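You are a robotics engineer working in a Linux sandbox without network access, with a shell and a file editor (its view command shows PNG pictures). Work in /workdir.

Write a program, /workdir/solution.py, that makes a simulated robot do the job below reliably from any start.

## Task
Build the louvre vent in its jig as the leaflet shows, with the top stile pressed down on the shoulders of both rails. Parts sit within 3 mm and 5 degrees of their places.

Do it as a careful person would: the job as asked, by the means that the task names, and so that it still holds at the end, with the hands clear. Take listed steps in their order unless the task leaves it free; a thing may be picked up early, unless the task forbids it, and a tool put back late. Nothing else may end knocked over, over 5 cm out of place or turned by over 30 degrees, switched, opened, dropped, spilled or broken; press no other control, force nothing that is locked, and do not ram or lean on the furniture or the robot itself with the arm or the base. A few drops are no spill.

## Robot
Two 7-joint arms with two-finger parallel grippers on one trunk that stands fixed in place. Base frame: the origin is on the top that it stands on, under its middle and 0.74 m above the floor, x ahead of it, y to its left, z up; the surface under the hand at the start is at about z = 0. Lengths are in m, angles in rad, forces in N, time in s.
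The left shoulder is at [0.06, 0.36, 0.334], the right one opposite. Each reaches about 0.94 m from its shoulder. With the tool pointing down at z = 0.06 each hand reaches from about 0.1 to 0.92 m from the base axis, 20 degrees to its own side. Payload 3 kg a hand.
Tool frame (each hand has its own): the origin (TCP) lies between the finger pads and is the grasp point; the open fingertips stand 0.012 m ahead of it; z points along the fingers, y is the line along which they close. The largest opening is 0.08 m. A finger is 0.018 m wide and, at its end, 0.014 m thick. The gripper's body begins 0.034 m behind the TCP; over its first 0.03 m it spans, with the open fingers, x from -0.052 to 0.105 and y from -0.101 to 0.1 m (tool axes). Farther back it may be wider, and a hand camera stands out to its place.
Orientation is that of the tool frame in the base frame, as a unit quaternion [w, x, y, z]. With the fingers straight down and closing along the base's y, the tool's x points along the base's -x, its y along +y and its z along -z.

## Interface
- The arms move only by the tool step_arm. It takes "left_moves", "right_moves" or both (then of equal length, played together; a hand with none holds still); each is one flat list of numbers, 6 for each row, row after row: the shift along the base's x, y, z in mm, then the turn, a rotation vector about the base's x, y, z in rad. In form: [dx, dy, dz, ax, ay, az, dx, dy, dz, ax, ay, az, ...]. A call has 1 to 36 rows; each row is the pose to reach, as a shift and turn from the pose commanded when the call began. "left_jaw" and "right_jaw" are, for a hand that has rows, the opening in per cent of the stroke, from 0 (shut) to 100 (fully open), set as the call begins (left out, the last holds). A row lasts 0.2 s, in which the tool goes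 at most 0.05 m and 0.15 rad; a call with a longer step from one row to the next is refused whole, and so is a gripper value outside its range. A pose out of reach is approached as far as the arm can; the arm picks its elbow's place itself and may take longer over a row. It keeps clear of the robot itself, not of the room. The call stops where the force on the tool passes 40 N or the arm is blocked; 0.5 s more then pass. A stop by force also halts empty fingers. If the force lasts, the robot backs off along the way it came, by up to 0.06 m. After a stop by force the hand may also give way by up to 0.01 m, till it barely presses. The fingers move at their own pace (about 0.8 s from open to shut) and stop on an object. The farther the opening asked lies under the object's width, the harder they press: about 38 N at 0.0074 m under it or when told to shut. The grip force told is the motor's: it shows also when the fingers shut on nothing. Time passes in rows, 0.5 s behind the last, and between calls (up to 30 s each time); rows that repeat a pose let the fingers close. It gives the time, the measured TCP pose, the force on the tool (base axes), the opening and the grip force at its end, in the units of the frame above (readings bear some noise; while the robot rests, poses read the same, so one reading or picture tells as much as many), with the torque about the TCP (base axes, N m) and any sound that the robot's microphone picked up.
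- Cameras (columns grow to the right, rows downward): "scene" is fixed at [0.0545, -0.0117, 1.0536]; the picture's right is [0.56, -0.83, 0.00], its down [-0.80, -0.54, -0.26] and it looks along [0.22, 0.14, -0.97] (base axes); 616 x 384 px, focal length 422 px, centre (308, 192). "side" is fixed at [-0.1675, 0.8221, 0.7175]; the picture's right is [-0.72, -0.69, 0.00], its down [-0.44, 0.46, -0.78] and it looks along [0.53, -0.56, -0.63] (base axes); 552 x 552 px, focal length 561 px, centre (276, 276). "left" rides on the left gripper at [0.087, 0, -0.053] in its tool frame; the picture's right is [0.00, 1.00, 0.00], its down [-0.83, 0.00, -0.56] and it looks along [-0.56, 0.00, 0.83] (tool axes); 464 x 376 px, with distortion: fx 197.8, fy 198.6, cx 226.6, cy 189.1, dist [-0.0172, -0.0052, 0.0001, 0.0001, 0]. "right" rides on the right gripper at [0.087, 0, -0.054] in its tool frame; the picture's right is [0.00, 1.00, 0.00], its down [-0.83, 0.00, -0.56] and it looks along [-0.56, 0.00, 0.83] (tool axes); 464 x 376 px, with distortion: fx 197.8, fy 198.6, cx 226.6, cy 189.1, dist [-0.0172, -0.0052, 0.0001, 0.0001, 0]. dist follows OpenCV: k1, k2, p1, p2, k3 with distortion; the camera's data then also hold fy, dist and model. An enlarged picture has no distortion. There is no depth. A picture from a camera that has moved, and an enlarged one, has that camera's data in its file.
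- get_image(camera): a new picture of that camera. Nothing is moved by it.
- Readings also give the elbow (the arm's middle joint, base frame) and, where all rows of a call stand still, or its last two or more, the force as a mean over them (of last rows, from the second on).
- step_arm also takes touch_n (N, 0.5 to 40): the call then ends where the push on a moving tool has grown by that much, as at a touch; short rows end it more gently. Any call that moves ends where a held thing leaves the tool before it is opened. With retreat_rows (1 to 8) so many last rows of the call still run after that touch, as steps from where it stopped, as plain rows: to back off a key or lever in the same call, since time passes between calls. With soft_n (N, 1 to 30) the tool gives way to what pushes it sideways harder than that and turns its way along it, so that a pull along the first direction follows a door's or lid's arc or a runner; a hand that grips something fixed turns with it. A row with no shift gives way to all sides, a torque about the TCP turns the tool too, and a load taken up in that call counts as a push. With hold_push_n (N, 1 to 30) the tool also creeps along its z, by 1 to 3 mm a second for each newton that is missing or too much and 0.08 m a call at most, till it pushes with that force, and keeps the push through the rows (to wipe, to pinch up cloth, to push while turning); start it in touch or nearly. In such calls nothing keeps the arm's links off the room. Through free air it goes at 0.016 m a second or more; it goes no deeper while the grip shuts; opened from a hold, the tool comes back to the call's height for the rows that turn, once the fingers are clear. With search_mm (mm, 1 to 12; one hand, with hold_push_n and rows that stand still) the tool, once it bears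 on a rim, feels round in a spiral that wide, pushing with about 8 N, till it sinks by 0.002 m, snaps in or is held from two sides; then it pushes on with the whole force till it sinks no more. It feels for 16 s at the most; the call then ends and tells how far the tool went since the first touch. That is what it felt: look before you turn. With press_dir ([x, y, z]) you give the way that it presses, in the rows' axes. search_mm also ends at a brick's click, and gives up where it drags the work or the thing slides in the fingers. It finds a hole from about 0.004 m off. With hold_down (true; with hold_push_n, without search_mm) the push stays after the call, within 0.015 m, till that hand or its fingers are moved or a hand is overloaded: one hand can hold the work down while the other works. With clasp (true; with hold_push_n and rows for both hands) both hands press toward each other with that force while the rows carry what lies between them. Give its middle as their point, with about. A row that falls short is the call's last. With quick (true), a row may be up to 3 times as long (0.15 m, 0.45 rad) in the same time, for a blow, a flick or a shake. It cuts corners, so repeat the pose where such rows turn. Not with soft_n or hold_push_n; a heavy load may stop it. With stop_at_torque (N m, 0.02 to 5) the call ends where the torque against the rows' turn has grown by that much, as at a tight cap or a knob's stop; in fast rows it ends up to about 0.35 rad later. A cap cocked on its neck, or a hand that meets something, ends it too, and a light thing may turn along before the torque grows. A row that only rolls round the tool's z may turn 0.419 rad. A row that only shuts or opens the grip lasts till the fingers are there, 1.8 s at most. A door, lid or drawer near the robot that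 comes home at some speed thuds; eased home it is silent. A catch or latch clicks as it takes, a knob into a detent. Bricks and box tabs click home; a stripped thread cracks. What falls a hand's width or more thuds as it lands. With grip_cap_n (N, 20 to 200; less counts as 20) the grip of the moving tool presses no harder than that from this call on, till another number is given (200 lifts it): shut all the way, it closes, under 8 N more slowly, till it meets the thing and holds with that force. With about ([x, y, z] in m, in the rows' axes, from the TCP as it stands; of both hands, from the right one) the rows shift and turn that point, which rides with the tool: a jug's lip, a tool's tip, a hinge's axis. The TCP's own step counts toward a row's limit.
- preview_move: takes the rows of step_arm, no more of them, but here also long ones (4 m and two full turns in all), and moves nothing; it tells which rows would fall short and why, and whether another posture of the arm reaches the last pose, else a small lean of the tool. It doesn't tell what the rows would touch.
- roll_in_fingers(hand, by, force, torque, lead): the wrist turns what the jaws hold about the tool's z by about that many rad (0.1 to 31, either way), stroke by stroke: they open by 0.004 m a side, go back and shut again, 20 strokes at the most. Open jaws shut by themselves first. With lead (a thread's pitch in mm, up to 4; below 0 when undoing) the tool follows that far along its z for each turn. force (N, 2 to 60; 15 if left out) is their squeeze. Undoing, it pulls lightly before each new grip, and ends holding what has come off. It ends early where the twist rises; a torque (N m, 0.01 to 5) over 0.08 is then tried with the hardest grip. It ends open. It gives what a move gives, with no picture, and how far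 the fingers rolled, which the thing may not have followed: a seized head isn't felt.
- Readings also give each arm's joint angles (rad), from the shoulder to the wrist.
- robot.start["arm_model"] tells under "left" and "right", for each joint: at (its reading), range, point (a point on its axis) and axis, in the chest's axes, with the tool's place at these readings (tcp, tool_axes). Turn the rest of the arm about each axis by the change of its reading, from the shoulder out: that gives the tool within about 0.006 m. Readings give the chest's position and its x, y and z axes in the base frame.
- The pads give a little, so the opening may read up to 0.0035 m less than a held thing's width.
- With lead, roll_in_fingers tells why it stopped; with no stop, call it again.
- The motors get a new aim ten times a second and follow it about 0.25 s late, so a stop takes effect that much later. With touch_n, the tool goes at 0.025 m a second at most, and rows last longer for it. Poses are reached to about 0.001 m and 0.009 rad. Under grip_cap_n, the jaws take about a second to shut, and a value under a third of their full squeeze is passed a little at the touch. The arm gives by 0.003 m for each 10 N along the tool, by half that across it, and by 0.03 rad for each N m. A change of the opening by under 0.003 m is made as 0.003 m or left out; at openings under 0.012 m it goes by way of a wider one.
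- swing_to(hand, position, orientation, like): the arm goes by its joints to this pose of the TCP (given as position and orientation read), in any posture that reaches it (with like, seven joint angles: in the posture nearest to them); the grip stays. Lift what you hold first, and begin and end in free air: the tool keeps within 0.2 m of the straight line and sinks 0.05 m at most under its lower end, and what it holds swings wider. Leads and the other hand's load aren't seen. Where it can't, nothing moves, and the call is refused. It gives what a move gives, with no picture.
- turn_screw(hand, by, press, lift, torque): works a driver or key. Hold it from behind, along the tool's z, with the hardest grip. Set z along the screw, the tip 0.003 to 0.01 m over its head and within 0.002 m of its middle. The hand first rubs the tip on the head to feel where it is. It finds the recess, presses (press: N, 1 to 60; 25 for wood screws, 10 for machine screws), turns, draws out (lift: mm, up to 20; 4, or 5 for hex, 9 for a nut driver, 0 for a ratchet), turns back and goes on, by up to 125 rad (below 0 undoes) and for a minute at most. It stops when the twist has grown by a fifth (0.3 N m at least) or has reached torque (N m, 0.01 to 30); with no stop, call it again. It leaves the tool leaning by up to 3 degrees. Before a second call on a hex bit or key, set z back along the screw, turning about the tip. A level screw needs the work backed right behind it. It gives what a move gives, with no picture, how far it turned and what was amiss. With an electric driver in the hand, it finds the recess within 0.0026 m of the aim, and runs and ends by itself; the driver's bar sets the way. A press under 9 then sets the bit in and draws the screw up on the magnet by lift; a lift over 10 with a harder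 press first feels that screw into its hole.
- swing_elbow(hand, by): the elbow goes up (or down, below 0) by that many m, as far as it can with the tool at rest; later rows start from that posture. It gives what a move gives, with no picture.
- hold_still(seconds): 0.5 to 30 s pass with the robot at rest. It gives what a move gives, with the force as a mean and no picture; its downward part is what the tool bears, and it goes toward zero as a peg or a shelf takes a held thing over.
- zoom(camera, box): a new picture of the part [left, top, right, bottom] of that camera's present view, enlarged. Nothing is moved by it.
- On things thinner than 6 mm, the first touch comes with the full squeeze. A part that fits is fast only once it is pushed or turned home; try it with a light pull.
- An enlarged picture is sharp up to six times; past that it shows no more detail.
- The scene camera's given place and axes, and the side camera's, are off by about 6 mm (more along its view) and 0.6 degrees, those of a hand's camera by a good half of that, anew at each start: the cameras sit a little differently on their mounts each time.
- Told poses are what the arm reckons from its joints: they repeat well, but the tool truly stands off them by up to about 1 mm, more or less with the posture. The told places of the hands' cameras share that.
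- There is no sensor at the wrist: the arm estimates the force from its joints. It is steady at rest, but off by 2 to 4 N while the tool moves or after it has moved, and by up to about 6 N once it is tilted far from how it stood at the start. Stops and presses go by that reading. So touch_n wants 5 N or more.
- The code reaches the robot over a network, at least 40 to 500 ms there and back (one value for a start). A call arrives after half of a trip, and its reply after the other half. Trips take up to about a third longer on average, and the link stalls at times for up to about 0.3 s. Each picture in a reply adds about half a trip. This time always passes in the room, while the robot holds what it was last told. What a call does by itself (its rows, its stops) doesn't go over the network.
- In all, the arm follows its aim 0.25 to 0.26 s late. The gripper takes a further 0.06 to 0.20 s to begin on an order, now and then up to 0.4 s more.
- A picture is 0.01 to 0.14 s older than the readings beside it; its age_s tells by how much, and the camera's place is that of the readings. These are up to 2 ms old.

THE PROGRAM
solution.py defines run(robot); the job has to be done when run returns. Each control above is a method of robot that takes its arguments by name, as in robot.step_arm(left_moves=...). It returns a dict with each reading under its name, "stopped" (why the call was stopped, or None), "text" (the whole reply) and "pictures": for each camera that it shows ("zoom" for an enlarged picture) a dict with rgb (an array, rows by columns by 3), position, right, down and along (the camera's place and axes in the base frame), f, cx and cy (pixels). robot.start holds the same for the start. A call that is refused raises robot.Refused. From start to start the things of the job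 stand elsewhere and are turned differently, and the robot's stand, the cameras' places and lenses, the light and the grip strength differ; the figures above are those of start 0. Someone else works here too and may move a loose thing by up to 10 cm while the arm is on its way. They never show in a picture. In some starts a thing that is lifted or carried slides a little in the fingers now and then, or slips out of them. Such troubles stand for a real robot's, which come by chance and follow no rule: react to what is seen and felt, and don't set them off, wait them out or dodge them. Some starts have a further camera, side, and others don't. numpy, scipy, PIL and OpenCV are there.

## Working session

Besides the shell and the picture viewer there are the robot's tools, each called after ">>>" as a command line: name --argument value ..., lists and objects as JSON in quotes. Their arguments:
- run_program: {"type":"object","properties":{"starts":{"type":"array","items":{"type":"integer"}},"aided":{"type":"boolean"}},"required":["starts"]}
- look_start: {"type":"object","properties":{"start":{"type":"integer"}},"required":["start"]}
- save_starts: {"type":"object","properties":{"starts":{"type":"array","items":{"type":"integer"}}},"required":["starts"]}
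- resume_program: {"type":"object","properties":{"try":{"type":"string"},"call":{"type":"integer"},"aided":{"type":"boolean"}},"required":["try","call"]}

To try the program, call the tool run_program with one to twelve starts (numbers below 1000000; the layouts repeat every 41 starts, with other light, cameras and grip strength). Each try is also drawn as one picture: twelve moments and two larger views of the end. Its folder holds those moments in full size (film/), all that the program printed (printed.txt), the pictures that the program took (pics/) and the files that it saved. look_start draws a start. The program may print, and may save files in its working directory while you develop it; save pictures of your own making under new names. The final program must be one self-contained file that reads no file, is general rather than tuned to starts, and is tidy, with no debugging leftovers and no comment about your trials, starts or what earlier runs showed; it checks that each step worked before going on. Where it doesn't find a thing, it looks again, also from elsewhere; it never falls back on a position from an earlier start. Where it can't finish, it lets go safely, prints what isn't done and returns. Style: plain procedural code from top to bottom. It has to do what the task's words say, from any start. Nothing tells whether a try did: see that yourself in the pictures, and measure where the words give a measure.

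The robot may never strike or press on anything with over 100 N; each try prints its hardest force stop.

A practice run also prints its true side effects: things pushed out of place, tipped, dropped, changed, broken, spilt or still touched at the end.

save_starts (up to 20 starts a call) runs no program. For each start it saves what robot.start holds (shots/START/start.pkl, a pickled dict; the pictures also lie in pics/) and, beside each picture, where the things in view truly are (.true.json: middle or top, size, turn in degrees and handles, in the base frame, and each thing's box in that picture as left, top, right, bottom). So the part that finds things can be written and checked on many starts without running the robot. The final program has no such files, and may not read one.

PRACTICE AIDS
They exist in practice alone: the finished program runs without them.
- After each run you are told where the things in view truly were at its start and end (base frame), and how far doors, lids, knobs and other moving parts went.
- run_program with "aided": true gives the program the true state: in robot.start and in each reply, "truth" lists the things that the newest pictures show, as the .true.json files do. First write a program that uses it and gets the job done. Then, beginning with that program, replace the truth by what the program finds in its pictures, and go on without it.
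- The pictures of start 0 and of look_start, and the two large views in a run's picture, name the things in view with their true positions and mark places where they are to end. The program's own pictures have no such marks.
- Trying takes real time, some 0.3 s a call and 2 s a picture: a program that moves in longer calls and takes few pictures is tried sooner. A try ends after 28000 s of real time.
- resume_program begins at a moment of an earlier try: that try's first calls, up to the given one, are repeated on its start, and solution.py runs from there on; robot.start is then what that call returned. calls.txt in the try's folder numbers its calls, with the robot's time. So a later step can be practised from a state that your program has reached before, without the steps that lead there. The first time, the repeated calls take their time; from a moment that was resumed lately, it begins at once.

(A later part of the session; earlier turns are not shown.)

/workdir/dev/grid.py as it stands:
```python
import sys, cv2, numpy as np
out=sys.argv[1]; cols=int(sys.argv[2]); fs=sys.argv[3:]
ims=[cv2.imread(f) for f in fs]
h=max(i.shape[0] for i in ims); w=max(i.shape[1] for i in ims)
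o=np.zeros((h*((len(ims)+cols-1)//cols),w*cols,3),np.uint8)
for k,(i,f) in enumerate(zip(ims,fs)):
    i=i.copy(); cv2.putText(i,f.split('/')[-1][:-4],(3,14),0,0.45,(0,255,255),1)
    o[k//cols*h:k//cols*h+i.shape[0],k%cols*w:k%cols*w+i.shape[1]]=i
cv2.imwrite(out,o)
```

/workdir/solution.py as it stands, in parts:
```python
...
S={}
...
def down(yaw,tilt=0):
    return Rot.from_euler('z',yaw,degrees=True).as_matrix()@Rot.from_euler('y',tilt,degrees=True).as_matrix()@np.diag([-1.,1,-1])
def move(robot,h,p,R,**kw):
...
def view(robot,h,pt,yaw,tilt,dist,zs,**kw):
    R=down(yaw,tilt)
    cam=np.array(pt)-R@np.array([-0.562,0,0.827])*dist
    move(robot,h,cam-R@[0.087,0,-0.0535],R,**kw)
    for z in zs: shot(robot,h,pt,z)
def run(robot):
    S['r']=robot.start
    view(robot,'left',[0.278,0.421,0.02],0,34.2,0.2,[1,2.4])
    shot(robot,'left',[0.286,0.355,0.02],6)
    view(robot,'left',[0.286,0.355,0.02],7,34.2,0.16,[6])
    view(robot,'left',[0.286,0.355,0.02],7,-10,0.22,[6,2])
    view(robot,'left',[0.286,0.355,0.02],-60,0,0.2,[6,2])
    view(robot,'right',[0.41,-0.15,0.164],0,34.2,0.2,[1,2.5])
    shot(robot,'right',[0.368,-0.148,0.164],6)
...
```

```bash
cd /workdir; cat > dev/p1_geom.py <<'E'
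"""Builds the louvre vent in its jig: bottom stile, six slats, two rails, top stile."""
import itertools

import cv2
import numpy as np
from scipy.spatial.transform import Rotation

MM = 0.001
DEG = np.pi / 180
X, Y, Z = np.eye(3)


# ---------------------------------------------------------------- poses (4 x 4 matrices)

def pose(position=(0, 0, 0), axes=np.eye(3)):
    T = np.eye(4)
    T[:3, :3], T[:3, 3] = axes, position
    return T


def shift(x=0.0, y=0.0, z=0.0):
    return pose((x, y, z))


def turn(axis, angle):
    return pose(axes=Rotation.from_rotvec(np.asarray(axis, float) * angle).as_matrix())


def nudge(six):
    """The pose of a shift followed by a rotation vector."""
    return pose(six[:3], Rotation.from_rotvec(six[3:]).as_matrix())


def inv(T):
    return pose(-T[:3, :3].T @ T[:3, 3], T[:3, :3].T)


def apply(T, points):
    return np.asarray(points, float) @ T[:3, :3].T + T[:3, 3]


def difference(A, B):
    """Shift and rotation vector, in base axes, that lead from pose A to pose B."""
    return np.r_[B[:3, 3] - A[:3, 3], Rotation.from_matrix(B[:3, :3] @ A[:3, :3].T).as_rotvec()]


def moved(T, six):
    """Pose T shifted, and turned about its own origin, in base axes."""
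    return pose(T[:3, 3] + six[:3], Rotation.from_rotvec(six[3:]).as_matrix() @ T[:3, :3])


def raised(T, height):
    return shift(z=height) @ T


def unit(v):
    return v / np.linalg.norm(v, axis=-1, keepdims=True)


def heading(T):
    return np.arctan2(T[1, 0], T[0, 0])


def flat(x, y, z, yaw):
    return shift(x, y, z) @ turn(Z, yaw)


# ---------------------------------------------------------------- shapes of the kit

CORNERS = np.array([[1, 1], [-1, 1], [-1, -1], [1, -1]])
SIDES = np.array([[0, 1, 0], [-1, 0, 0], [0, -1, 0], [1, 0, 0]])


def ring(z, half_x, half_y):
    return np.c_[CORNERS * [half_x, half_y], np.full(4, z)]


def solid_edges(sections):
    """Edges (start, end, normals of both faces) of a stack of rectangles (z, half x, half y)."""
    rings = [ring(*section) for section in sections]
    faces = [[-Z] * 4]
    for low, high in zip(rings, rings[1:]):
        faces.append([unit(np.cross(low[(k + 1) % 4] - low[k], high[k] - low[k])) for k in range(4)])
    faces.append([Z] * 4)
    edges = []
    for i, k in itertools.product(range(len(rings)), range(4)):
        edges.append([rings[i][k], rings[i][(k + 1) % 4], faces[i][k], faces[i + 1][k]])
        if i:
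            edges.append([rings[i - 1][k], rings[i][k], faces[i][k - 1], faces[i][k]])
    return np.array(edges)


def hole_edges(mouth, half_x, half_y, chamfer=2 * MM, depth=2 * MM):
    """Rim and throat of a chamfered hole that opens along the z of the pose 'mouth'."""
    rim, throat = ring(0, half_x + chamfer, half_y + chamfer), ring(-depth, half_x, half_y)
    edges = []
    for k in range(4):
        slope = unit(Z * chamfer - SIDES[k] * depth)
        edges.append([rim[k], rim[(k + 1) % 4], Z, slope])
        edges.append([throat[k], throat[(k + 1) % 4], slope, -SIDES[k]])
    edges = np.array(edges) @ mouth[:3, :3].T
    edges[:, :2] += mouth[:3, 3]
    return edges


def shape(colour, solids, holes=()):
    """A model of convex solids with holes (mouth, half x, half y) in the first of them."""
    groups = [solid_edges(sections) for sections in solids] + [hole_edges(*hole) for hole in holes]
    owners = list(range(len(solids))) + [0] * len(holes)
    counts = [len(group) for group in groups]
    boxes = []
    for sections in np.array(solids, object):
        z, half_x, half_y = np.array(sections, float).T
        boxes.append((shift(z=(z[0] + z[-1]) / 2), np.array([half_x.max(), half_y.max(), (z[-1] - z[0]) / 2])))
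    return dict(colour=colour, edges=np.concatenate(groups), owner=np.repeat(owners, counts), boxes=boxes,
                hollow=np.repeat(np.arange(len(groups)) >= len(solids), counts))


def boxes_of(model, T):
    return [(T @ centre, half) for centre, half in model["boxes"]]
E
cat > dev/p3_fit.py <<'E'


# ---------------------------------------------------------------- fitting models to pictures

TINTS = dict(wood=(0.28, -0.45), slat=(0.31, -0.39), green=(-0.11, -0.27))


def project(view, points):
    local = apply(inv(view["pose"]), points)
    depth = np.maximum(local[..., 2:], 0.01)
    return view["centre"] + view["f"] * local[..., :2] / depth, local[..., 2]


def in_frame(view, pixels, border=0):
    height, width = view["rgb"].shape[:2]
    return np.all((pixels >= border) & (pixels <= np.array([width, height]) - 1 - border), axis=-1)


def sample(image, pixels):
    pixels = pixels.astype(np.float32)
    return cv2.remap(image, pixels[..., 0], pixels[..., 1], cv2.INTER_LINEAR, borderMode=cv2.BORDER_REPLICATE)


def likeness(rgb, colour):
    """How well white-balanced pixels (1 is the table's brightness) match a colour, from 0 to 1."""
    rgb = rgb + 0.02
    red, blue = np.log(rgb[..., 0] / rgb[..., 1]), np.log(rgb[..., 2] / rgb[..., 1])
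    tint = np.array(TINTS[colour])
    along = (red * tint[0] + blue * tint[1]) / (tint @ tint)
    across = (red * tint[1] - blue * tint[0]) / np.hypot(*tint)
    score = np.clip((along - 0.3) / 0.3, 0, 1) * np.clip((0.22 - np.abs(across)) / 0.1, 0, 1)
    if colour == "slat":
        score = score * np.clip((1.05 - rgb[..., 1]) / 0.3, 0, 1)
    return score


def hidden(points, eye, boxes):
    """Which points have a box between them and the eye."""
    result = np.zeros(len(points), bool)
    for centre, half in boxes:
        start = apply(inv(centre), points)
        way = apply(inv(centre), eye) - start + 1e-12
        one, other = (-half - start) / way, (half - start) / way
        near, far = np.minimum(one, other).max(1), np.maximum(one, other).min(1)
        result |= (near < far) & (far > 0.004) & (near < 1)
    return result


def visible_samples(model, T, view, covers):
    """Points on the model's edges that the view shows, with their edges' numbers."""
    edges, eye = model["edges"], view["pose"][:3, 3]
    local_eye = apply(inv(T), eye)
    spacing = max(7 * np.linalg.norm(local_eye) / view["f"], 1.0 * MM)
    counts = np.ceil(np.linalg.norm(edges[:, 1] - edges[:, 0], axis=1) / spacing - 0.5).astype(int)
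    index = np.repeat(np.arange(len(edges)), counts)
    share = np.concatenate([np.arange(1, n + 1) / (n + 1) for n in counts])
    points = edges[index, 0] + share[:, None] * (edges[index, 1] - edges[index, 0])
    facing = np.einsum("nkj,nj->nk", edges[index, 2:], unit(local_eye - points))
    keep = np.where(model["hollow"][index], facing[:, 0], facing.max(1)) > 0.12
    keep &= ~(model["hollow"][index] & (unit(local_eye - points)[:, 2] * np.sign(points[:, 2]) < 0.3))
    pixels, depth = project(view, apply(T, points))
    keep &= in_frame(view, pixels, 5) & (depth > 0.02)
    for k, box in enumerate(model["boxes"]):
        keep &= ~(hidden(points, local_eye, [box]) & (model["owner"][index] != k))
    keep &= ~hidden(apply(T, points), eye, list(covers) + view["covers"])
    return points[keep], index[keep], facing[keep]


def edge_candidates(model, T, view, covers, spread):
    """Searches across each visible edge. 'spread' holds the pose's possible errors as columns."""
    points, index, facing = visible_samples(model, T, view, covers)
    if len(points) > 500:
        chosen = np.linspace(0, len(points) - 1, 500).astype(int)
        points, index, facing = points[chosen], index[chosen], facing[chosen]
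    if len(points) < 4:
        return None
    edges, rows = model["edges"][index], np.arange(len(points))
    pixels, depth = project(view, apply(T, points))
    tangent = unit(project(view, apply(T, points + 0.01 * (edges[:, 1] - edges[:, 0])))[0] - pixels)
    front, back = edges[rows, 2 + facing.argmax(1)], edges[rows, 3 - facing.argmax(1)]
    inward = unit(front * np.sum(front * back, 1, keepdims=True) - back)
    normal = tangent[:, ::-1] * [1, -1]
    normal *= np.where(np.sum((project(view, apply(T, points + MM * inward))[0] - pixels) * normal, 1) > 0, -1, 1)[:, None]
    outline = (facing.min(1) < 0) & ~model["hollow"][index]

    gradient = np.c_[normal, -np.sum(normal * (pixels - view["centre"]), 1) / view["f"]] * (view["f"] / depth)[:, None]
    gradient = gradient @ view["pose"][:3, :3].T
    jacobian = np.c_[gradient, np.cross(points @ T[:3, :3].T, gradient)]
    reach = int(np.clip(3 * np.linalg.norm(jacobian @ spread, axis=1).max() + 3, 4, 90))

    steps = np.arange(-reach - 4, reach + 5)
    line = pixels[:, None] + steps[None, :, None] * normal[:, None]
    profile = np.mean([sample(view["rgb"], line + k * tangent[:, None]) for k in (-2, -1, 0, 1, 2)], 0)
    contrast = np.linalg.norm(profile[:, 2:] - profile[:, :-2], axis=2) / (profile[:, 1:-1].mean(2) + 0.15)
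    before, middle, after = contrast[:, 2:-4], contrast[:, 3:-3], contrast[:, 4:-2]
    match = likeness(profile, model["colour"])
    inside, outside = np.maximum(match[:, 2:-6], match[:, 1:-7]), match[:, 7:-1]
    weight = middle ** 2 / (middle ** 2 + 0.08 ** 2) * inside * np.where(outline[:, None], 1 - 0.55 * outside, 0.6)
    weight *= (middle > before) & (middle >= after) & in_frame(view, line[:, 4:-4], 2)
    offset = steps[4:-4] + 0.5 * (before - after) / np.minimum(before - 2 * middle + after, -1e-6)
    best = np.argsort(-weight, axis=1)[:, :6]
    return dict(points=points, pixels=pixels, normal=normal, outline=outline, jacobian=jacobian, index=index,
                offset=np.take_along_axis(offset, best, 1), weight=np.take_along_axis(weight, best, 1))


def nearest_edges(found, predicted, width):
    """For each guess and sample: the offset of the likeliest candidate, and its weight."""
    weight = found["weight"] * np.exp(-0.5 * ((found["offset"] - predicted[..., None]) / width) ** 2)
    best = weight.argmax(-1)[..., None]
    offset = np.take_along_axis(np.broadcast_to(found["offset"], weight.shape), best, -1)
    return offset[..., 0], np.take_along_axis(weight, best, -1)[..., 0]


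def uncertainty(shift_mm, turn_deg, axes=np.eye(3), lever=(0, 0, 0)):
    """Possible errors of a pose along 'axes', as columns. It turns about the point 'lever' from its origin."""
    spread = np.zeros((6, 6))
    spread[:3, :3] = axes * np.multiply(shift_mm, MM)
    spread[3:, 3:] = axes * np.multiply(turn_deg, DEG)
    spread[:3, 3:] = np.cross(lever, spread[3:, 3:].T).T
    return spread


def fit(model, T, views, spread, covers=()):
    """Lays the model's edges on those of the views. Gives the pose and the share of its outline found."""
    random = np.random.default_rng(0)
    state, quality, rest = np.zeros(6), 0.0, spread
    for guesses in (48, 12, 1):
        parts = [edge_candidates(model, moved(T, spread @ state), view, covers, rest) for view in views]
        parts = [part for part in parts if part]
        if not parts:
            return T, 0.0
        found = {key: np.concatenate([part[key] for part in parts]) for key in parts[0]}
        jacobian = found["jacobian"] @ spread
        scatter = np.linalg.norm(rest) / np.linalg.norm(spread)
        trials = random.normal(size=(guesses, 6)) * scatter * 1.2
        trials[0] = 0
        widest = np.clip(np.median(np.linalg.norm(jacobian, axis=1)) * scatter * 0.6, 1.5, 14)
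        for width in np.r_[np.geomspace(widest, 1.0, 10), 1.0, 1.0]:
            offset, weight = nearest_edges(found, trials @ jacobian.T, width)
            weighted = (weight * 0.3 / width ** 2)[..., None] * jacobian
            trials = np.linalg.solve(weighted.transpose(0, 2, 1) @ jacobian + np.eye(6),
                                     (np.einsum("gnj,gn->gj", weighted, offset) - state)[..., None])[..., 0]
        weight = nearest_edges(found, trials @ jacobian.T, 1.2)[1]
        best = np.argmax(weight.sum(1) - 1.5 * np.sum((trials + state) ** 2, 1))
        counted = found["outline"] if found["outline"].sum() >= 12 else np.ones(len(jacobian), bool)
        state, quality, rest = state + trials[best], np.mean(weight[best, counted] > 0.15), rest * 0.2
    return moved(T, spread @ state), quality
E
cat > dev/measure.py <<'E'
import json, sys
exec(open('/workdir/dev/p1_geom.py').read()); exec(open('/workdir/dev/p3_fit.py').read())
from scipy.optimize import least_squares
def load(f,white=None):
    j=json.load(open(f[:-4]+'.json')); rgb=cv2.imread(f)[:,:,::-1].astype(np.float32)
    R=np.array([j['right'],j['down'],j['along']]).T; R=Rotation.from_matrix(R).as_matrix()
    if white is None: white=np.array([112,110,106.])
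    return dict(name=f,pose=pose(j['position'],R),told=pose(j['position'],R),f=j['f'],centre=np.array([j['cx'],j['cy']])-0.5,rgb=cv2.GaussianBlur((rgb/white).astype(np.float32),(0,0),0.6),covers=[])
def draw(v,items,scale=1):
    im=np.clip(v['rgb'][:,:,::-1]*125,0,255).astype(np.uint8); im=cv2.resize(im,None,fx=scale,fy=scale,interpolation=cv2.INTER_CUBIC)
    for m,T in items:
        p,_,_=visible_samples(m,T,v,[])
        for u in project(v,apply(T,p))[0]: cv2.circle(im,tuple(np.round(((u+0.5)*scale-0.5)*16).astype(int)),12,(255,255,0),-1,cv2.LINE_AA,4)
    return im
D0=dict(pitch=29.5,ang=45,sl=14.4,sw=3.35,sc=2,mx=112,ml=10.4,mw=6.4,mc=2, jl=153,jw=35,jh=20,pl=130.5,pw=17.5,pc=2,
        tl=10,tw=6,tc=3,tcz=3,rb=55, stl=65,stw=28,sth=30,stp=40,shl=10.5,shw=6.5, slc=2.5,slcz=3,slcx=2.5, rkl=65,rkw=65,rkh=30,rkx=42,rky=52,rsl=14.5,rsw=3.5)
def models(d):
    d={k:v*MM for k,v in d.items()}
    holes=[(flat((k-2.5)*d['pitch'],0,0.012,d['ang']/MM*DEG),d['sl'],d['sw'],d['sc']) for k in range(6)]+[(shift(s*d['mx'],0,0.012),d['ml'],d['mw'],d['mc']) for s in (-1,1)]
    M={}
    M['stile']=shape('wood',[[(-0.012,0.13,0.017),(0.012,0.13,0.017)]],holes)
    M['jig']=shape('green',[[(0,d['jl'],d['jw']),(d['jh'],d['jl'],d['jw'])]],[(shift(z=d['jh']),d['pl'],d['pw'],d['pc'])])
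    M['stand']=shape('green',[[(0,d['stw'],d['stl']),(d['sth'],d['stw'],d['stl'])]],[(shift(0,s*d['stp'],d['sth']),d['shl'],d['shw']) for s in (-1,1)])
    M['rack']=shape('green',[[(0,d['rkl'],d['rkw']),(d['rkh'],d['rkl'],d['rkw'])]],[(shift(s*d['rkx'],t*d['rky'],d['rkh']),d['rsl'],d['rsw']) for s in (-1,1) for t in (-1,0,1)])
    t=[(d['rb'],d['tl'],d['tw']),(0.079-d['tcz'],d['tl'],d['tw']),(0.079,d['tl']-d['tc'],d['tw']-d['tc'])]
    M['rail']=shape('wood',[[(-d['rb'],0.018,0.017),(d['rb'],0.018,0.017)],t,[(-a,b,c) for a,b,c in t[::-1]]])
    t=[(0.079-d['slcz'],0.014,0.003),(0.079,0.014-d['slcx'],0.003-d['slc'])]
    M['slat']=shape('slat',[[(-a,b,c) for a,b,c in t[::-1]]+t])
    return M
if __name__=='__main__':
    import glob
    fs=sorted(glob.glob('runs/004_start0/pics/*zoom.png'))+[f'runs/006_start0/pics/{k:03d}_zoom.png' for k in (2,3,4,6,9,10,12,13,16,17,18,20,21,24,25,26,27)]
    V=[load(f) for f in fs]
    M=models(D0)
    items=[('stile',flat(0.434,0.126,0.012,-99*DEG)),('stile',flat(0.51,0.138,0.012,-88*DEG)),('jig',flat(0.33,0.15,0,90*DEG)),('stand',flat(0.40,0.42,0,0)),('rack',flat(0.41,-0.15,0,0)),('rail',flat(0.278,0.421,0.017,-173*DEG)@turn(X,90*DEG))]
    ims=[draw(v,[(M[n],T) for n,T in items]) for v in V]
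    sel=[0,1,4,8,10,12,13,15,20,21,25,28]
    cv2.imwrite('view/g.png',np.vstack([np.hstack([ims[k] for k in sel[i:i+4]]) for i in range(0,12,4)]))
E
sed -i 's/for sections in np.array(solids, object):/for sections in solids:/' dev/p1_geom.py; python3 dev/measure.py
```

```text
(no output)
```

View /workdir/view/g.png

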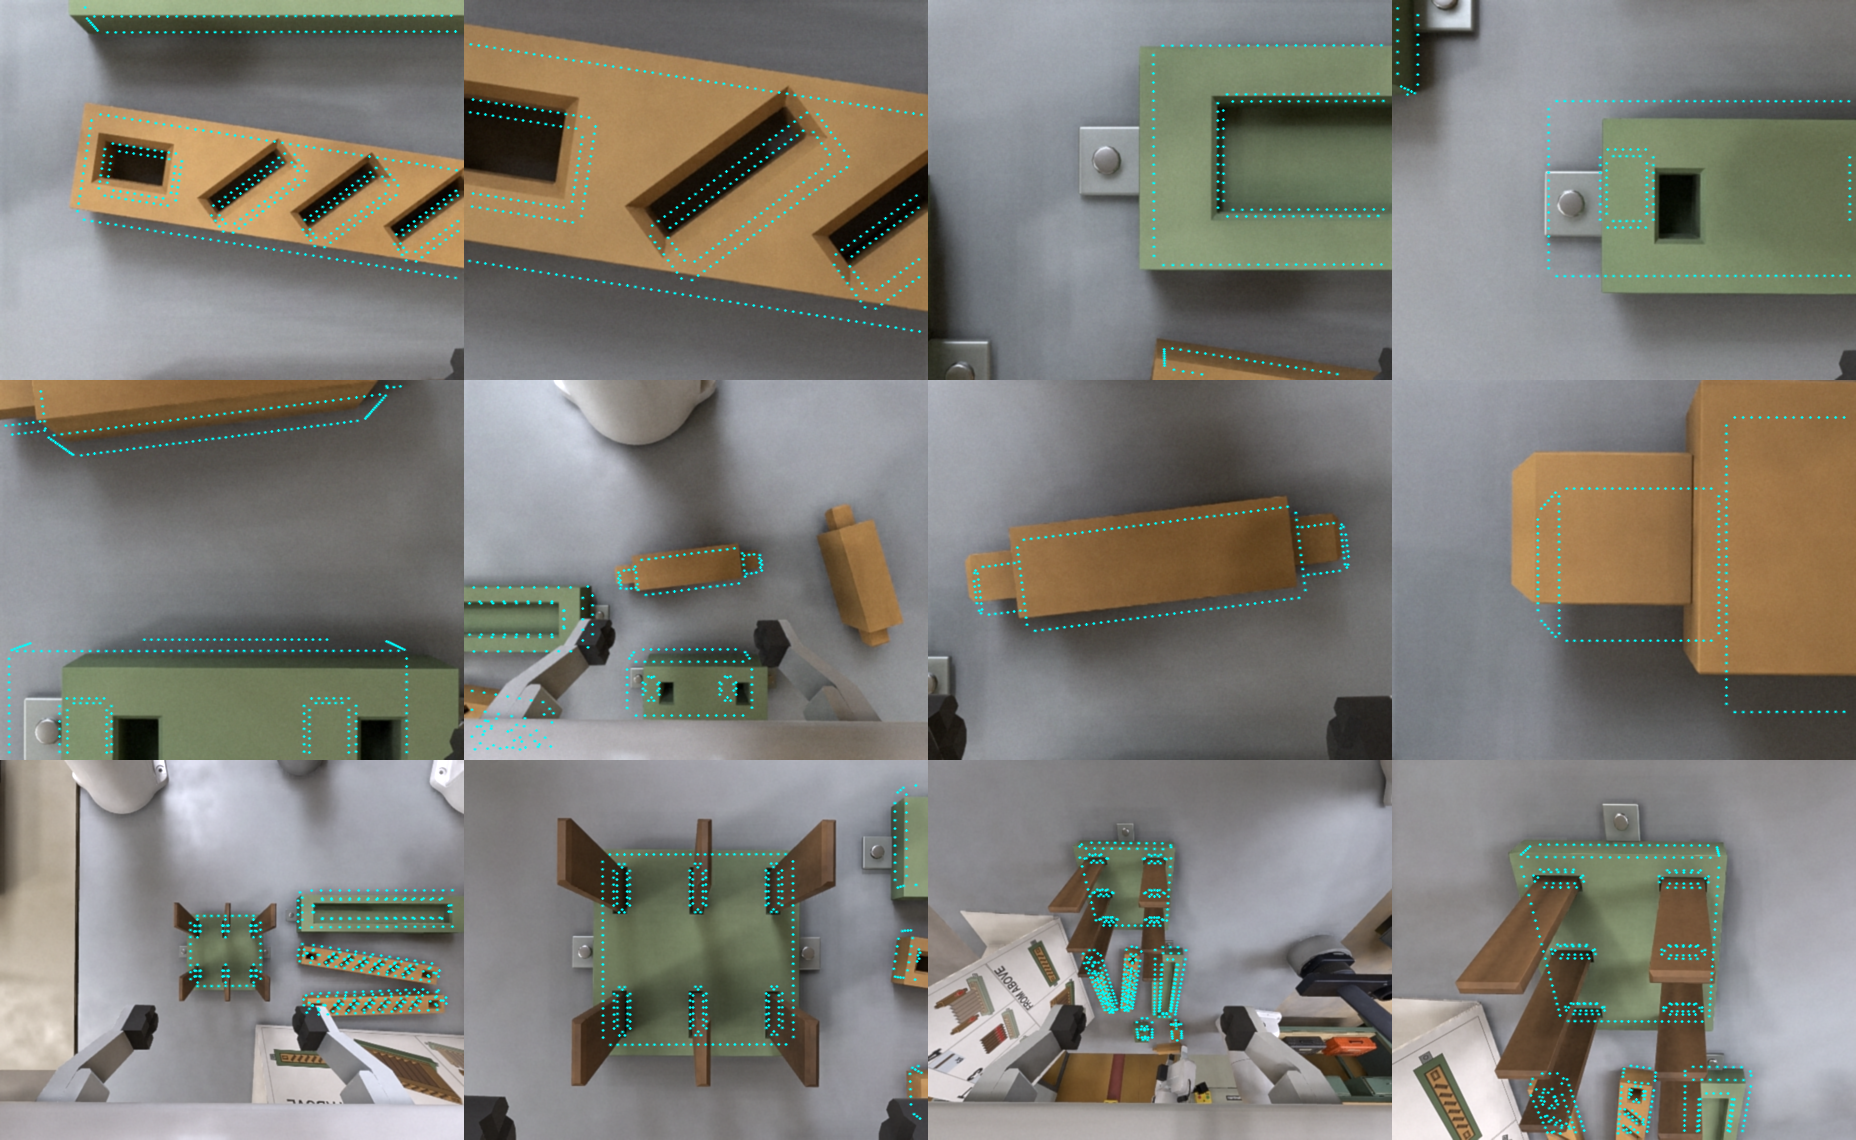

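```bash
cd /workdir; cat > dev/measure2.py <<'E'
import sys,glob,time; sys.path.insert(0,'dev')
from measure import *
fs=sorted(glob.glob('runs/004_start0/pics/*zoom.png'))+[f'runs/006_start0/pics/{k:03d}_zoom.png' for k in (2,3,4,6,9,10,12,13,16,17,18,20,21,24,25,26,27)]
V=[load(f) for f in fs]
for i,v in enumerate(V): v['hand']=1 if i>=20 else 0
keys=[tuple(np.round(v['told'][:3,3],2)) for v in V]; stations=sorted(set(keys)); 
for v,k in zip(V,keys): v['st']=stations.index(k)
d=dict(D0); d.update(jl=156.5,jw=35.5,stl=65,rkl=71,rkw=71)
items=[('stile',flat(0.434,0.126,0.012,-99*DEG)),('stile',flat(0.51,0.138,0.012,-88*DEG)),('jig',flat(0.334,0.15,0,90*DEG)),('stand',flat(0.41,0.44,0,0)),('rack',flat(0.41,-0.15,0,0)),('rail',flat(0.278,0.421,0.017,-173*DEG)@turn(X,90*DEG))]
items+=[('slat',flat(x,y,0.085,0)) for x,y in [(0.368,-0.096),(0.368,-0.148),(0.368,-0.204),(0.452,-0.1),(0.452,-0.148),(0.452,-0.2)]]
names=list(d); x=np.zeros(len(names)+12+6*len(stations)+6*len(items))
def unpack(x):
    dd={n:d[n]+x[i] for i,n in enumerate(names)}; o=len(names)
    sc=np.array([MM]*3+[MM]*3)
    cam=[nudge(x[o+6*h:o+6*h+6]*sc) for h in (0,1)]; o+=12
    st=[nudge(x[o+6*h:o+6*h+6]*sc) for h in range(len(stations))]; o+=6*len(stations)
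    Ts=[moved(T,x[o+6*i:o+6*i+6]*sc) for i,(n,T) in enumerate(items)]
    return dd,cam,st,Ts
sig=np.r_[[3]*len(names),[3,3,3,6,6,6]*2,[.3,.3,.3,1,1,1]*len(stations),np.concatenate([[1,1,1,40,40,20] if n=='slat' else [10 if n in('jig','stand','rack') else .6]*2+[.01,.01,.01,20] for n,T in items])]
for it in range(4):
    dd,cam,st,Ts=unpack(x); M=models(dd); obs=[]
    for vi,v in enumerate(V):
        v['pose']=v['told']@cam[v['hand']]@st[v['st']]
        for k,(n,_) in enumerate(items):
            cov=[b for j,(n2,_) in enumerate(items) if j!=k for b in boxes_of(M[n2],Ts[j])]
            if len(visible_samples(M[n],Ts[k],v,cov)[0])<15: continue
            T=Ts[k]
            if it<2:
                T,q=fit(M[n],T,[v],uncertainty([4,4,1],[.3,.3,.5]) if it==0 else uncertainty([1,1,1],[.3,.3,.3]),cov)
                if q<0.4: continue
            F=edge_candidates(M[n],T,v,cov,uncertainty([.3]*3,[0]*3))
            if F is None: continue
            off,w=nearest_edges(F,np.zeros(len(F['points'])),3 if it<2 else 1.5); ok=w>0.12
            e=M[n]['edges'][F['index']]; sh=np.linalg.norm(F['points']-e[:,0],axis=1)/np.linalg.norm(e[:,1]-e[:,0],axis=1)
            obs.append((vi,k,F['index'][ok],sh[ok],F['normal'][ok],(F['pixels']+off[:,None]*F['normal'])[ok]))
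    def res(x):
        dd,cam,st,Ts=unpack(x); key=tuple(x[:len(names)])
        if key not in cache: cache[key]=models(dd)
        M=cache[key]; out=[]
        for vi,k,idx,sh,nn,px in obs:
            v=V[vi]; v['pose']=v['told']@cam[v['hand']]@st[v['st']]; e=M[items[k][0]]['edges'][idx]
            out.append(np.sum((project(v,apply(Ts[k],e[:,0]+sh[:,None]*(e[:,1]-e[:,0])))[0]-px)*nn,1))
        return np.concatenate(out)
    for g in range(4):
        cache={}; r=res(x); J=np.array([(res(x+1e-3*e)-r)/1e-3 for e in np.eye(len(x))]).T
        w=1/(1+(r/0.7)**2)
        x=x-np.linalg.solve(J.T@(w[:,None]*J)+np.diag(1/sig**2),J.T@(w*r)+x/sig**2)
    print(it,len(r),np.median(abs(r)))
dd,cam,st,Ts=unpack(x); M=models(dd)
print({k:round(float(v),2) for k,v in dd.items()}); o=len(names); print(np.round(x[o:o+12],2)); print(np.round(x[o+12:o+12+6*len(stations)].reshape(-1,6),2))
for (n,_),T in zip(items,Ts): print(n,np.round(T[:3,3]*1000,1),round(heading(T)/DEG,2),np.round(T[:3,2],4))
res(x)
ims=[draw(v,[(M[n],T) for (n,_),T in zip(items,Ts)]) for v in V]
sel=[1,5,9,15,21,22,24,27]
cv2.imwrite('view/g.png',np.vstack([np.hstack([ims[k] for k in sel[i:i+4]]) for i in range(0,8,4)]))
E
time python3 dev/measure2.py
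```

```text
0 9935 0.27286286165767576
1 10091 0.23331894578846465
2 9950 0.2117134925952292
3 9973 0.2052994899710464
{'pitch': 29.99, 'ang': 44.99, 'sl': 14.0, 'sw': 2.99, 'sc': 2.15, 'mx': 111.93, 'ml': 9.99, 'mw': 6.03, 'mc': 2.11, 'jl': 154.7, 'jw': 35.07, 'jh': 23.45, 'pl': 128.13, 'pw': 17.47, 'pc': 2.09, 'tl': 9.99, 'tw': 5.92, 'tc': 2.33, 'tcz': 3.24, 'rb': 54.89, 'stl': 65.21, 'stw': 28.0, 'sth': 29.67, 'stp': 40.04, 'shl': 10.21, 'shw': 6.27, 'slc': 1.75, 'slcz': 2.52, 'slcx': 1.68, 'rkl': 70.39, 'rkw': 70.53, 'rkh': 32.82, 'rkx': 42.37, 'rky': 52.35, 'rsl': 14.08, 'rsw': 2.93}
[ 3.99  3.63 -0.21 -3.57 -5.45 -3.86  1.44 -0.4  -2.99  5.04 -0.26 -7.49]
[[ 0.05  0.    0.08  0.99  0.24  0.19]
 [ 0.1  -0.29 -0.15  0.19  0.04  0.52]
 [ 0.03 -0.07 -0.35  0.41  0.41  0.51]
 [ 0.16 -0.08  0.22 -0.86  0.03  0.13]
 [-0.06 -0.01  0.01 -0.05 -0.   -0.32]
 [ 0.   -0.24 -0.28  0.19  0.    0.03]
 [-0.    0.03 -0.23 -0.32 -0.44  0.38]
 [-0.01  0.11  0.13 -0.14 -0.11 -0.09]
 [-0.    0.16 -0.02 -0.25  0.91 -0.39]
 [-0.    0.12  0.22 -0.42  0.04 -0.62]
 [-0.09  0.13  0.14  0.21 -0.95 -0.34]
 [-0.05  0.   -0.08 -0.08 -0.07 -0.58]
 [-0.08  0.16  0.28  0.18 -0.25  0.26]]
stile [434.1 126.5  12. ] -98.56 [ 0. -0.  1.]
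stile [510.6 138.   12. ] -88.3 [-0. -0.  1.]
jig [335.  150.1   0. ] 90.0 [ 0. -0.  1.]
stand [410.1 440.3  -0. ] 0.01 [-0.  0.  1.]
rack [ 410.2 -150.2   -0. ] -0.07 [-0.  0.  1.]
rail [277.9 420.6  17. ] -173.4 [-0.1149  0.9934  0.    ]
slat [368.  -96.1  85. ] -0.85 [-7.000e-04  2.220e-02  9.998e-01]
slat [ 368.  -148.5   84.9] 0.09 [-0.0028  0.0236  0.9997]
slat [ 367.9 -204.3   84.9] 0.28 [-0.0011 -0.0198  0.9998]
slat [452.5 -99.4  85.3] 0.58 [-0.003  -0.0254  0.9997]
slat [ 452.3 -148.5   84.8] 0.62 [0.0012 0.0235 0.9997]
slat [ 452.2 -200.9   85.1] -0.25 [-7.000e-04  2.250e-02  9.997e-01]
real	0m28.817s
user	0m30.493s
sys	0m0.204s
```

View /workdir/view/g.png

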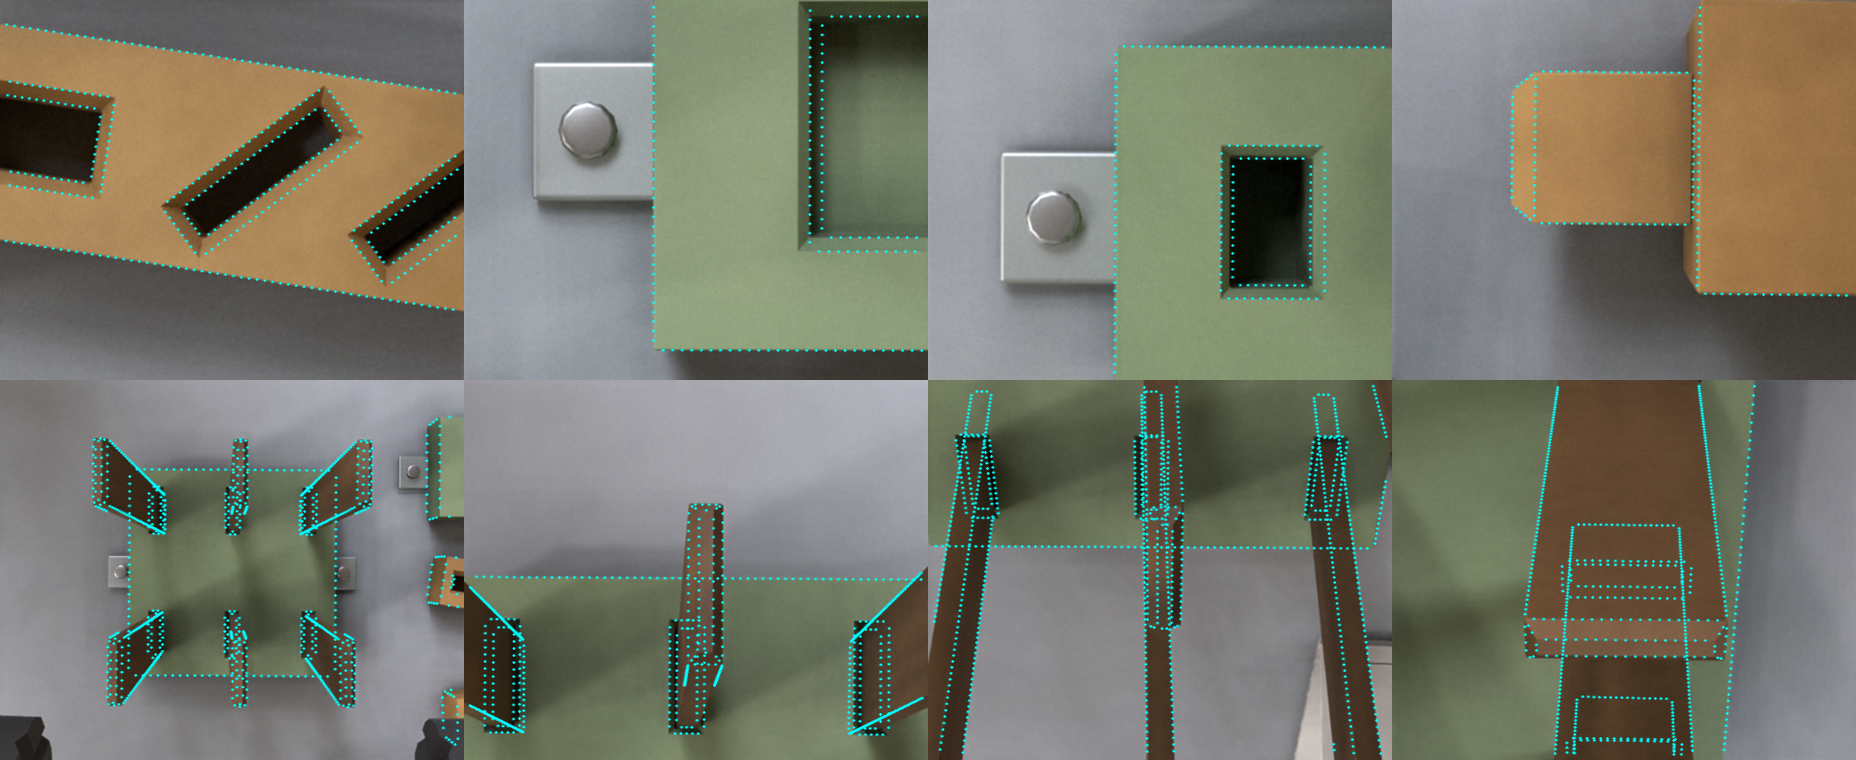

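```bash
cd /workdir; python3 - <<'E'
s=open('solution.py').read()
s=s[:s.index('def run(robot)')]
s+='''
def prev(robot,h,poses):
    p0,R0=pose(h); rows=[]
    for p,R in poses:
        rows+=list((np.array(p)-p0)*1000)+list(Rot.from_matrix(R@R0.T).as_rotvec())
    t=time.time()
    r=robot.preview_move(**{h+'_moves':[float(x) for x in rows]})
    return r,round(time.time()-t,2)
def run(robot):
    S['r']=robot.start
    move(robot,'left',[0.35,0.45,0.36],down(0))
    move(robot,'right',[0.35,-0.45,0.36],down(0))
    for h,p,yaws in [('right',[0.168,-0.254,0.15],(0,90,179,-90)),('left',[0.168,-0.254,0.15],(0,-90,-179)),('right',[0.252,-0.25,0.15],(0,90,179)),('right',[0.135,-0.012,0.15],(90,-90,0)),('left',[0.135,-0.012,0.15],(90,-90)),('right',[0.135,0.212,0.15],(90,)),('left',[0.135,0.212,0.15],(-90,90)),('right',[0.135,0.1,0.03],(90,)),('left',[0.135,0.1,0.03],(-90,)),('right',[0.135,0.025,0.15],(-45,45,135)),('left',[0.135,0.025,0.15],(-45,-135,45)),('right',[0.135,0.175,0.15],(45,135))]:
        for y in yaws:
            r,t=prev(robot,h,[([0.35,p[1],0.35],down(y/2)),([p[0],p[1],0.35],down(y)),(p,down(y))])
            print(h,p,y,t,'::',r['text'])
    print(r)
    view(robot,'left',[0.0,0.0,0.15],-140,-10,0.42,[1]); 
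    move(robot,'left',[0.35,0.45,0.36],down(0))
    view(robot,'right',[0.0,0.0,0.15],120,-10,0.42,[1]); 
    robot.get_image(camera='side')
'''
open('solution.py','w').write(s)
E
```

```text
(no output)
```

>>> run_program --starts '[16]' --aided true

```text
start 16: the program ran to its end; ended at 20 s after 36 calls; force stops 0; side effects: none; picture: runs/007_start16/film.png
truly, at the start (base frame, m): slotted stile middle [0.21, 0.088, 0.012], turned -90.0 degrees; slotted stile middle [0.304, 0.08, 0.012], turned -105.0 degrees; vent rail middle [0.29, 0.272, 0.017], turned -108.0 degrees; vent rail middle [0.326, 0.39, 0.017], turned 52.0 degrees; louvre slat middle [0.168, -0.146, 0.085], turned 0.0 degrees; louvre slat middle [0.168, -0.198, 0.085], turned 0.0 degrees; louvre slat middle [0.168, -0.254, 0.085], turned 0.0 degrees; louvre slat middle [0.252, -0.15, 0.085], turned 0.0 degrees; louvre slat middle [0.252, -0.198, 0.085], turned 0.0 degrees; louvre slat middle [0.252, -0.25, 0.085], turned 0.0 degrees; leaflet middle [0.484, 0.1, 0.133], turned -90.0 degrees
truly, at the end (base frame, m): slotted stile middle [0.21, 0.088, 0.012], turned -90.0 degrees; slotted stile middle [0.304, 0.08, 0.012], turned -105.0 degrees; vent rail middle [0.29, 0.272, 0.017], turned -108.0 degrees; vent rail middle [0.326, 0.39, 0.017], turned 52.0 degrees; louvre slat middle [0.168, -0.146, 0.085], turned 0.0 degrees; louvre slat middle [0.168, -0.198, 0.085], turned 0.0 degrees; louvre slat middle [0.168, -0.254, 0.085], turned 0.0 degrees; louvre slat middle [0.252, -0.15, 0.085], turned 0.0 degrees; louvre slat middle [0.252, -0.198, 0.085], turned 0.0 degrees; louvre slat middle [0.252, -0.25, 0.085], turned 0.0 degrees
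.15 :: every row is in reach
left [0.135, 0.1, 0.03] -90 0.14 :: every row is in reach
right [0.135, 0.025, 0.15] -45 0.19 :: every row is in reach
right [0.135, 0.025, 0.15] 45 0.15 :: every row is in reach
right [0.135, 0.025, 0.15] 135 0.16 :: every row is in reach
left [0.135, 0.025, 0.15] -45 0.16 :: every row is in reach
left [0.135, 0.025, 0.15] -135 0.17 :: every row is in reach
left [0.135, 0.025, 0.15] 45 0.16 :: every row is in reach
right [0.135, 0.175, 0.15] 45 0.73 :: right hand would fall short: row 2, 3 (row 2: the arm would meet the other arm; short by 0.035 m and 0.07 rad; another posture of the arm reaches the last pose)
right [0.135, 0.175, 0.15] 135 0.16 :: every row is in reach
{'stopped': None, 'text': 'every row is in reach', 'every row is in reach': '', 'truth': [{'name': 'slotted stile', 'centre': [0.21, 0.088, 0.012], 'size': [0.26, 0.034, 0.024], 'yaw': -90.0, 'tilt': 0, 'foot_top_z': [0.0, 0.024]}, {'name': 'slotted stile', 'centre': [0.304, 0.08, 0.012], 'size': [0.26, 0.034, 0.024], 'yaw': -105.0, 'tilt': 0, 'foot_top_z': [0.0, 0.024]}, {'name': 'vent rail', 'centre': [0.29, 0.272, 0.017], 'size': [0.036, 0.034, 0.158], 'yaw': -108.0, 'tilt': 90, 'foot_top_z': [0.0, 0.034]}, {'name': 'vent rail', 'centre': [0.326, 0.39, 0.017], 'size': [0.036, 0.034, 0.158], 'yaw': 52.0, 'tilt': 90, 'foot_top_z': [0.0, 0.034]}, {'name': 'louvre slat', 'centre': [0.168, -0.146, 0.085], 'size': [0.028, 0.006, 0.158], 'yaw': 0.0, 'tilt': 1, 'foot_top_z': [0.006, 0.164]}, {'name': 'louvre slat', 'centre': [0.168, -0.198, 0.085], 'size': [0.028, 0.006, 0.158], 'yaw': 0.0, 'tilt': 1, 'foot_top_z': [0.006, 0.164]}, {'name': 'louvre slat', 'centre': [0.168, -0.254, 0.085], 'size': [0.028, 0.006, 0.158], 'yaw': 0.0, 'tilt': 1, 'foot_top_z': [0.006, 0.164]}, {'name':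 'louvre slat', 'centre': [0.252, -0.15, 0.085], 'size': [0.028, 0.006, 0.158], 'yaw': 0.0, 'tilt': 1, 'foot_top_z': [0.006, 0.164]}, {'name': 'louvre slat', 'centre': [0.252, -0.198, 0.085], 'size': [0.028, 0.006, 0.158], 'yaw': 0.0, 'tilt': 1, 'foot_top_z': [0.006, 0.164]}, {'name': 'louvre slat', 'centre': [0.252, -0.25, 0.085], 'size': [0.028, 0.006, 0.158], 'yaw': 0.0, 'tilt': 1, 'foot_top_z': [0.006, 0.164]}], 'pictures': {}}
left err [-0.32  0.46  0.8 ] [ 0.0005  0.0024 -0.004 ] None 10.8 [] [0.4, 1.0, -0.2] 4.59
left err [-0.4  0.8 -0.2] [-0.004  0.002  0.006] None 15.3 [] [-1.3, 1.4, 1.2] 3.99
right err [-0.6 -0.5  0.3] [ 0.0032 -0.0009  0.0047] None 19.4 [] [1.7, -1.0, -0.6] 4.37
```

```bash
cd /workdir; d=$(ls -d runs/* | tail -1); cut -c1-620 $d/printed.txt; python3 dev/grid.py view/g.png 3 $(ls $d/pics/*.png | grep -v 000_)
```

```text
left err [-0.5 -0.4 -0.6] [-0.004 -0.004  0.   ] None 2.4 [] [0.6, 1.8, -0.3] 2.42
right err [-0.4  0.1 -0.9] [ 0.002 -0.004  0.   ] None 4.3 [] [-0.4, -0.3, -1.2] 1.8
right [0.168, -0.254, 0.15] 0 0.42 :: right hand would fall short: row 3 (row 3: the arm would meet the robot's body; short by 0.175 m and 0.0 rad; another posture of the arm reaches the last pose)
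right [0.168, -0.254, 0.15] 90 0.37 :: right hand would fall short: row 3 (row 3: the arm would meet the robot's body; short by 0.178 m and 0.0 rad; another posture of the arm reaches the last pose)
right [0.168, -0.254, 0.15] 179 0.63 :: right hand would fall short: row 3 (row 3: the arm would meet the robot's body; short by 0.18 m and 0.0 rad; another posture of the arm reaches the last pose)
right [0.168, -0.254, 0.15] -90 0.39 :: right hand would fall short: row 3 (row 3: the arm would meet the robot's body; short by 0.188 m and 0.0 rad; another posture of the arm reaches the last pose)
left [0.168, -0.254, 0.15] 0 0.74 :: left hand would fall short: row 2, 3 (row 2: the arm would meet the other arm; short by 0.037 m and 0.0 rad; no clear posture reaches the last pose from here; it does with the tool turned by [-0.262, 0.0, 0.0] rad about the base axes)
left [0.168, -0.254, 0.15] -90 0.64 :: left hand would fall short: row 2, 3 (row 2: the arm would meet the other arm; short by 0.047 m and 0.209 rad; no clear posture reaches the last pose from here; it does with the tool turned by [0.0, 0.262, 0.0] rad about the base axes)
left [0.168, -0.254, 0.15] -179 0.83 :: left hand would fall short: row 3 (row 3: the arm would meet the other arm; short by 0.198 m and 0.0 rad; no clear posture reaches the last pose from here; it does with the tool turned by [-0.262, 0.0, 0.0] rad about the base axes)
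right [0.252, -0.25, 0.15] 0 0.43 :: right hand would fall short: row 3 (row 3: the arm would meet the robot's body; short by 0.1 m and 0.0 rad; another posture of the arm reaches the last pose)
right [0.252, -0.25, 0.15] 90 0.41 :: right hand would fall short: row 3 (row 3: joint 2, 4 at its end (1 is at the shoulder); short by 0.091 m and 0.0 rad; another posture of the arm reaches the last pose)
right [0.252, -0.25, 0.15] 179 0.67 :: right hand would fall short: row 3 (row 3: joint 2, 4 at its end (1 is at the shoulder); short by 0.094 m and 0.0 rad; another posture of the arm reaches the last pose)
right [0.135, -0.012, 0.15] 90 0.57 :: every row is in reach
right [0.135, -0.012, 0.15] -90 0.58 :: right hand would fall short: row 3 (row 3: the arm would meet the robot's body; short by 0.194 m and 0.0 rad; another posture of the arm reaches the last pose)
right [0.135, -0.012, 0.15] 0 0.14 :: every row is in reach
left [0.135, -0.012, 0.15] 90 0.56 :: left hand would fall short: row 2, 3 (row 2: the arm would meet the robot's body; short by 0.015 m and 0.052 rad; another posture of the arm reaches the last pose)
left [0.135, -0.012, 0.15] -90 0.15 :: every row is in reach
right [0.135, 0.212, 0.15] 90 0.77 :: right hand would fall short: row 2, 3 (row 2: the arm would meet the other arm; short by 0.057 m and 0.209 rad; no clear posture reaches the last pose from here; it does with the tool turned by [-0.192, 0.192, 0.0] rad about the base axes)
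left [0.135, 0.212, 0.15] -90 0.48 :: left hand would fall short: row 3 (row 3: the arm would meet the robot's body; short by 0.162 m and 0.0 rad; another posture of the arm reaches the last pose)
left [0.135, 0.212, 0.15] 90 0.6 :: left hand would fall short: row 3 (row 3: the arm would meet the robot's body; short by 0.161 m and 0.0 rad; another posture of the arm reaches the last pose)
right [0.135, 0.1, 0.03] 90 0.15 :: every row is in reach
left [0.135, 0.1, 0.03] -90 0.14 :: every row is in reach
right [0.135, 0.025, 0.15] -45 0.19 :: every row is in reach
right [0.135, 0.025, 0.15] 45 0.15 :: every row is in reach
right [0.135, 0.025, 0.15] 135 0.16 :: every row is in reach
left [0.135, 0.025, 0.15] -45 0.16 :: every row is in reach
left [0.135, 0.025, 0.15] -135 0.17 :: every row is in reach
left [0.135, 0.025, 0.15] 45 0.16 :: every row is in reach
right [0.135, 0.175, 0.15] 45 0.73 :: right hand would fall short: row 2, 3 (row 2: the arm would meet the other arm; short by 0.035 m and 0.07 rad; another posture of the arm reaches the last pose)
right [0.135, 0.175, 0.15] 135 0.16 :: every row is in reach
{'stopped': None, 'text': 'every row is in reach', 'every row is in reach': '', 'truth': [{'name': 'slotted stile', 'centre': [0.21, 0.088, 0.012], 'size': [0.26, 0.034, 0.024], 'yaw': -90.0, 'tilt': 0, 'foot_top_z': [0.0, 0.024]}, {'name': 'slotted stile', 'centre': [0.304, 0.08, 0.012], 'size': [0.26, 0.034, 0.024], 'yaw': -105.0, 'tilt': 0, 'foot_top_z': [0.0, 0.024]}, {'name': 'vent rail', 'centre': [0.29, 0.272, 0.017], 'size': [0.036, 0.034, 0.158], 'yaw': -108.0, 'tilt': 90, 'foot_top_z': [0.0, 0.034]}, {'name': 'vent rail', 'centre': [0.326, 0.39, 0.017], 'size': [0.036, 0.034, 0.158], 'yaw': 52.0, 'tilt'
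left err [-0.32  0.46  0.8 ] [ 0.0005  0.0024 -0.004 ] None 10.8 [] [0.4, 1.0, -0.2] 4.59
left err [-0.4  0.8 -0.2] [-0.004  0.002  0.006] None 15.3 [] [-1.3, 1.4, 1.2] 3.99
right err [-0.6 -0.5  0.3] [ 0.0032 -0.0009  0.0047] None 19.4 [] [1.7, -1.0, -0.6] 4.37
```

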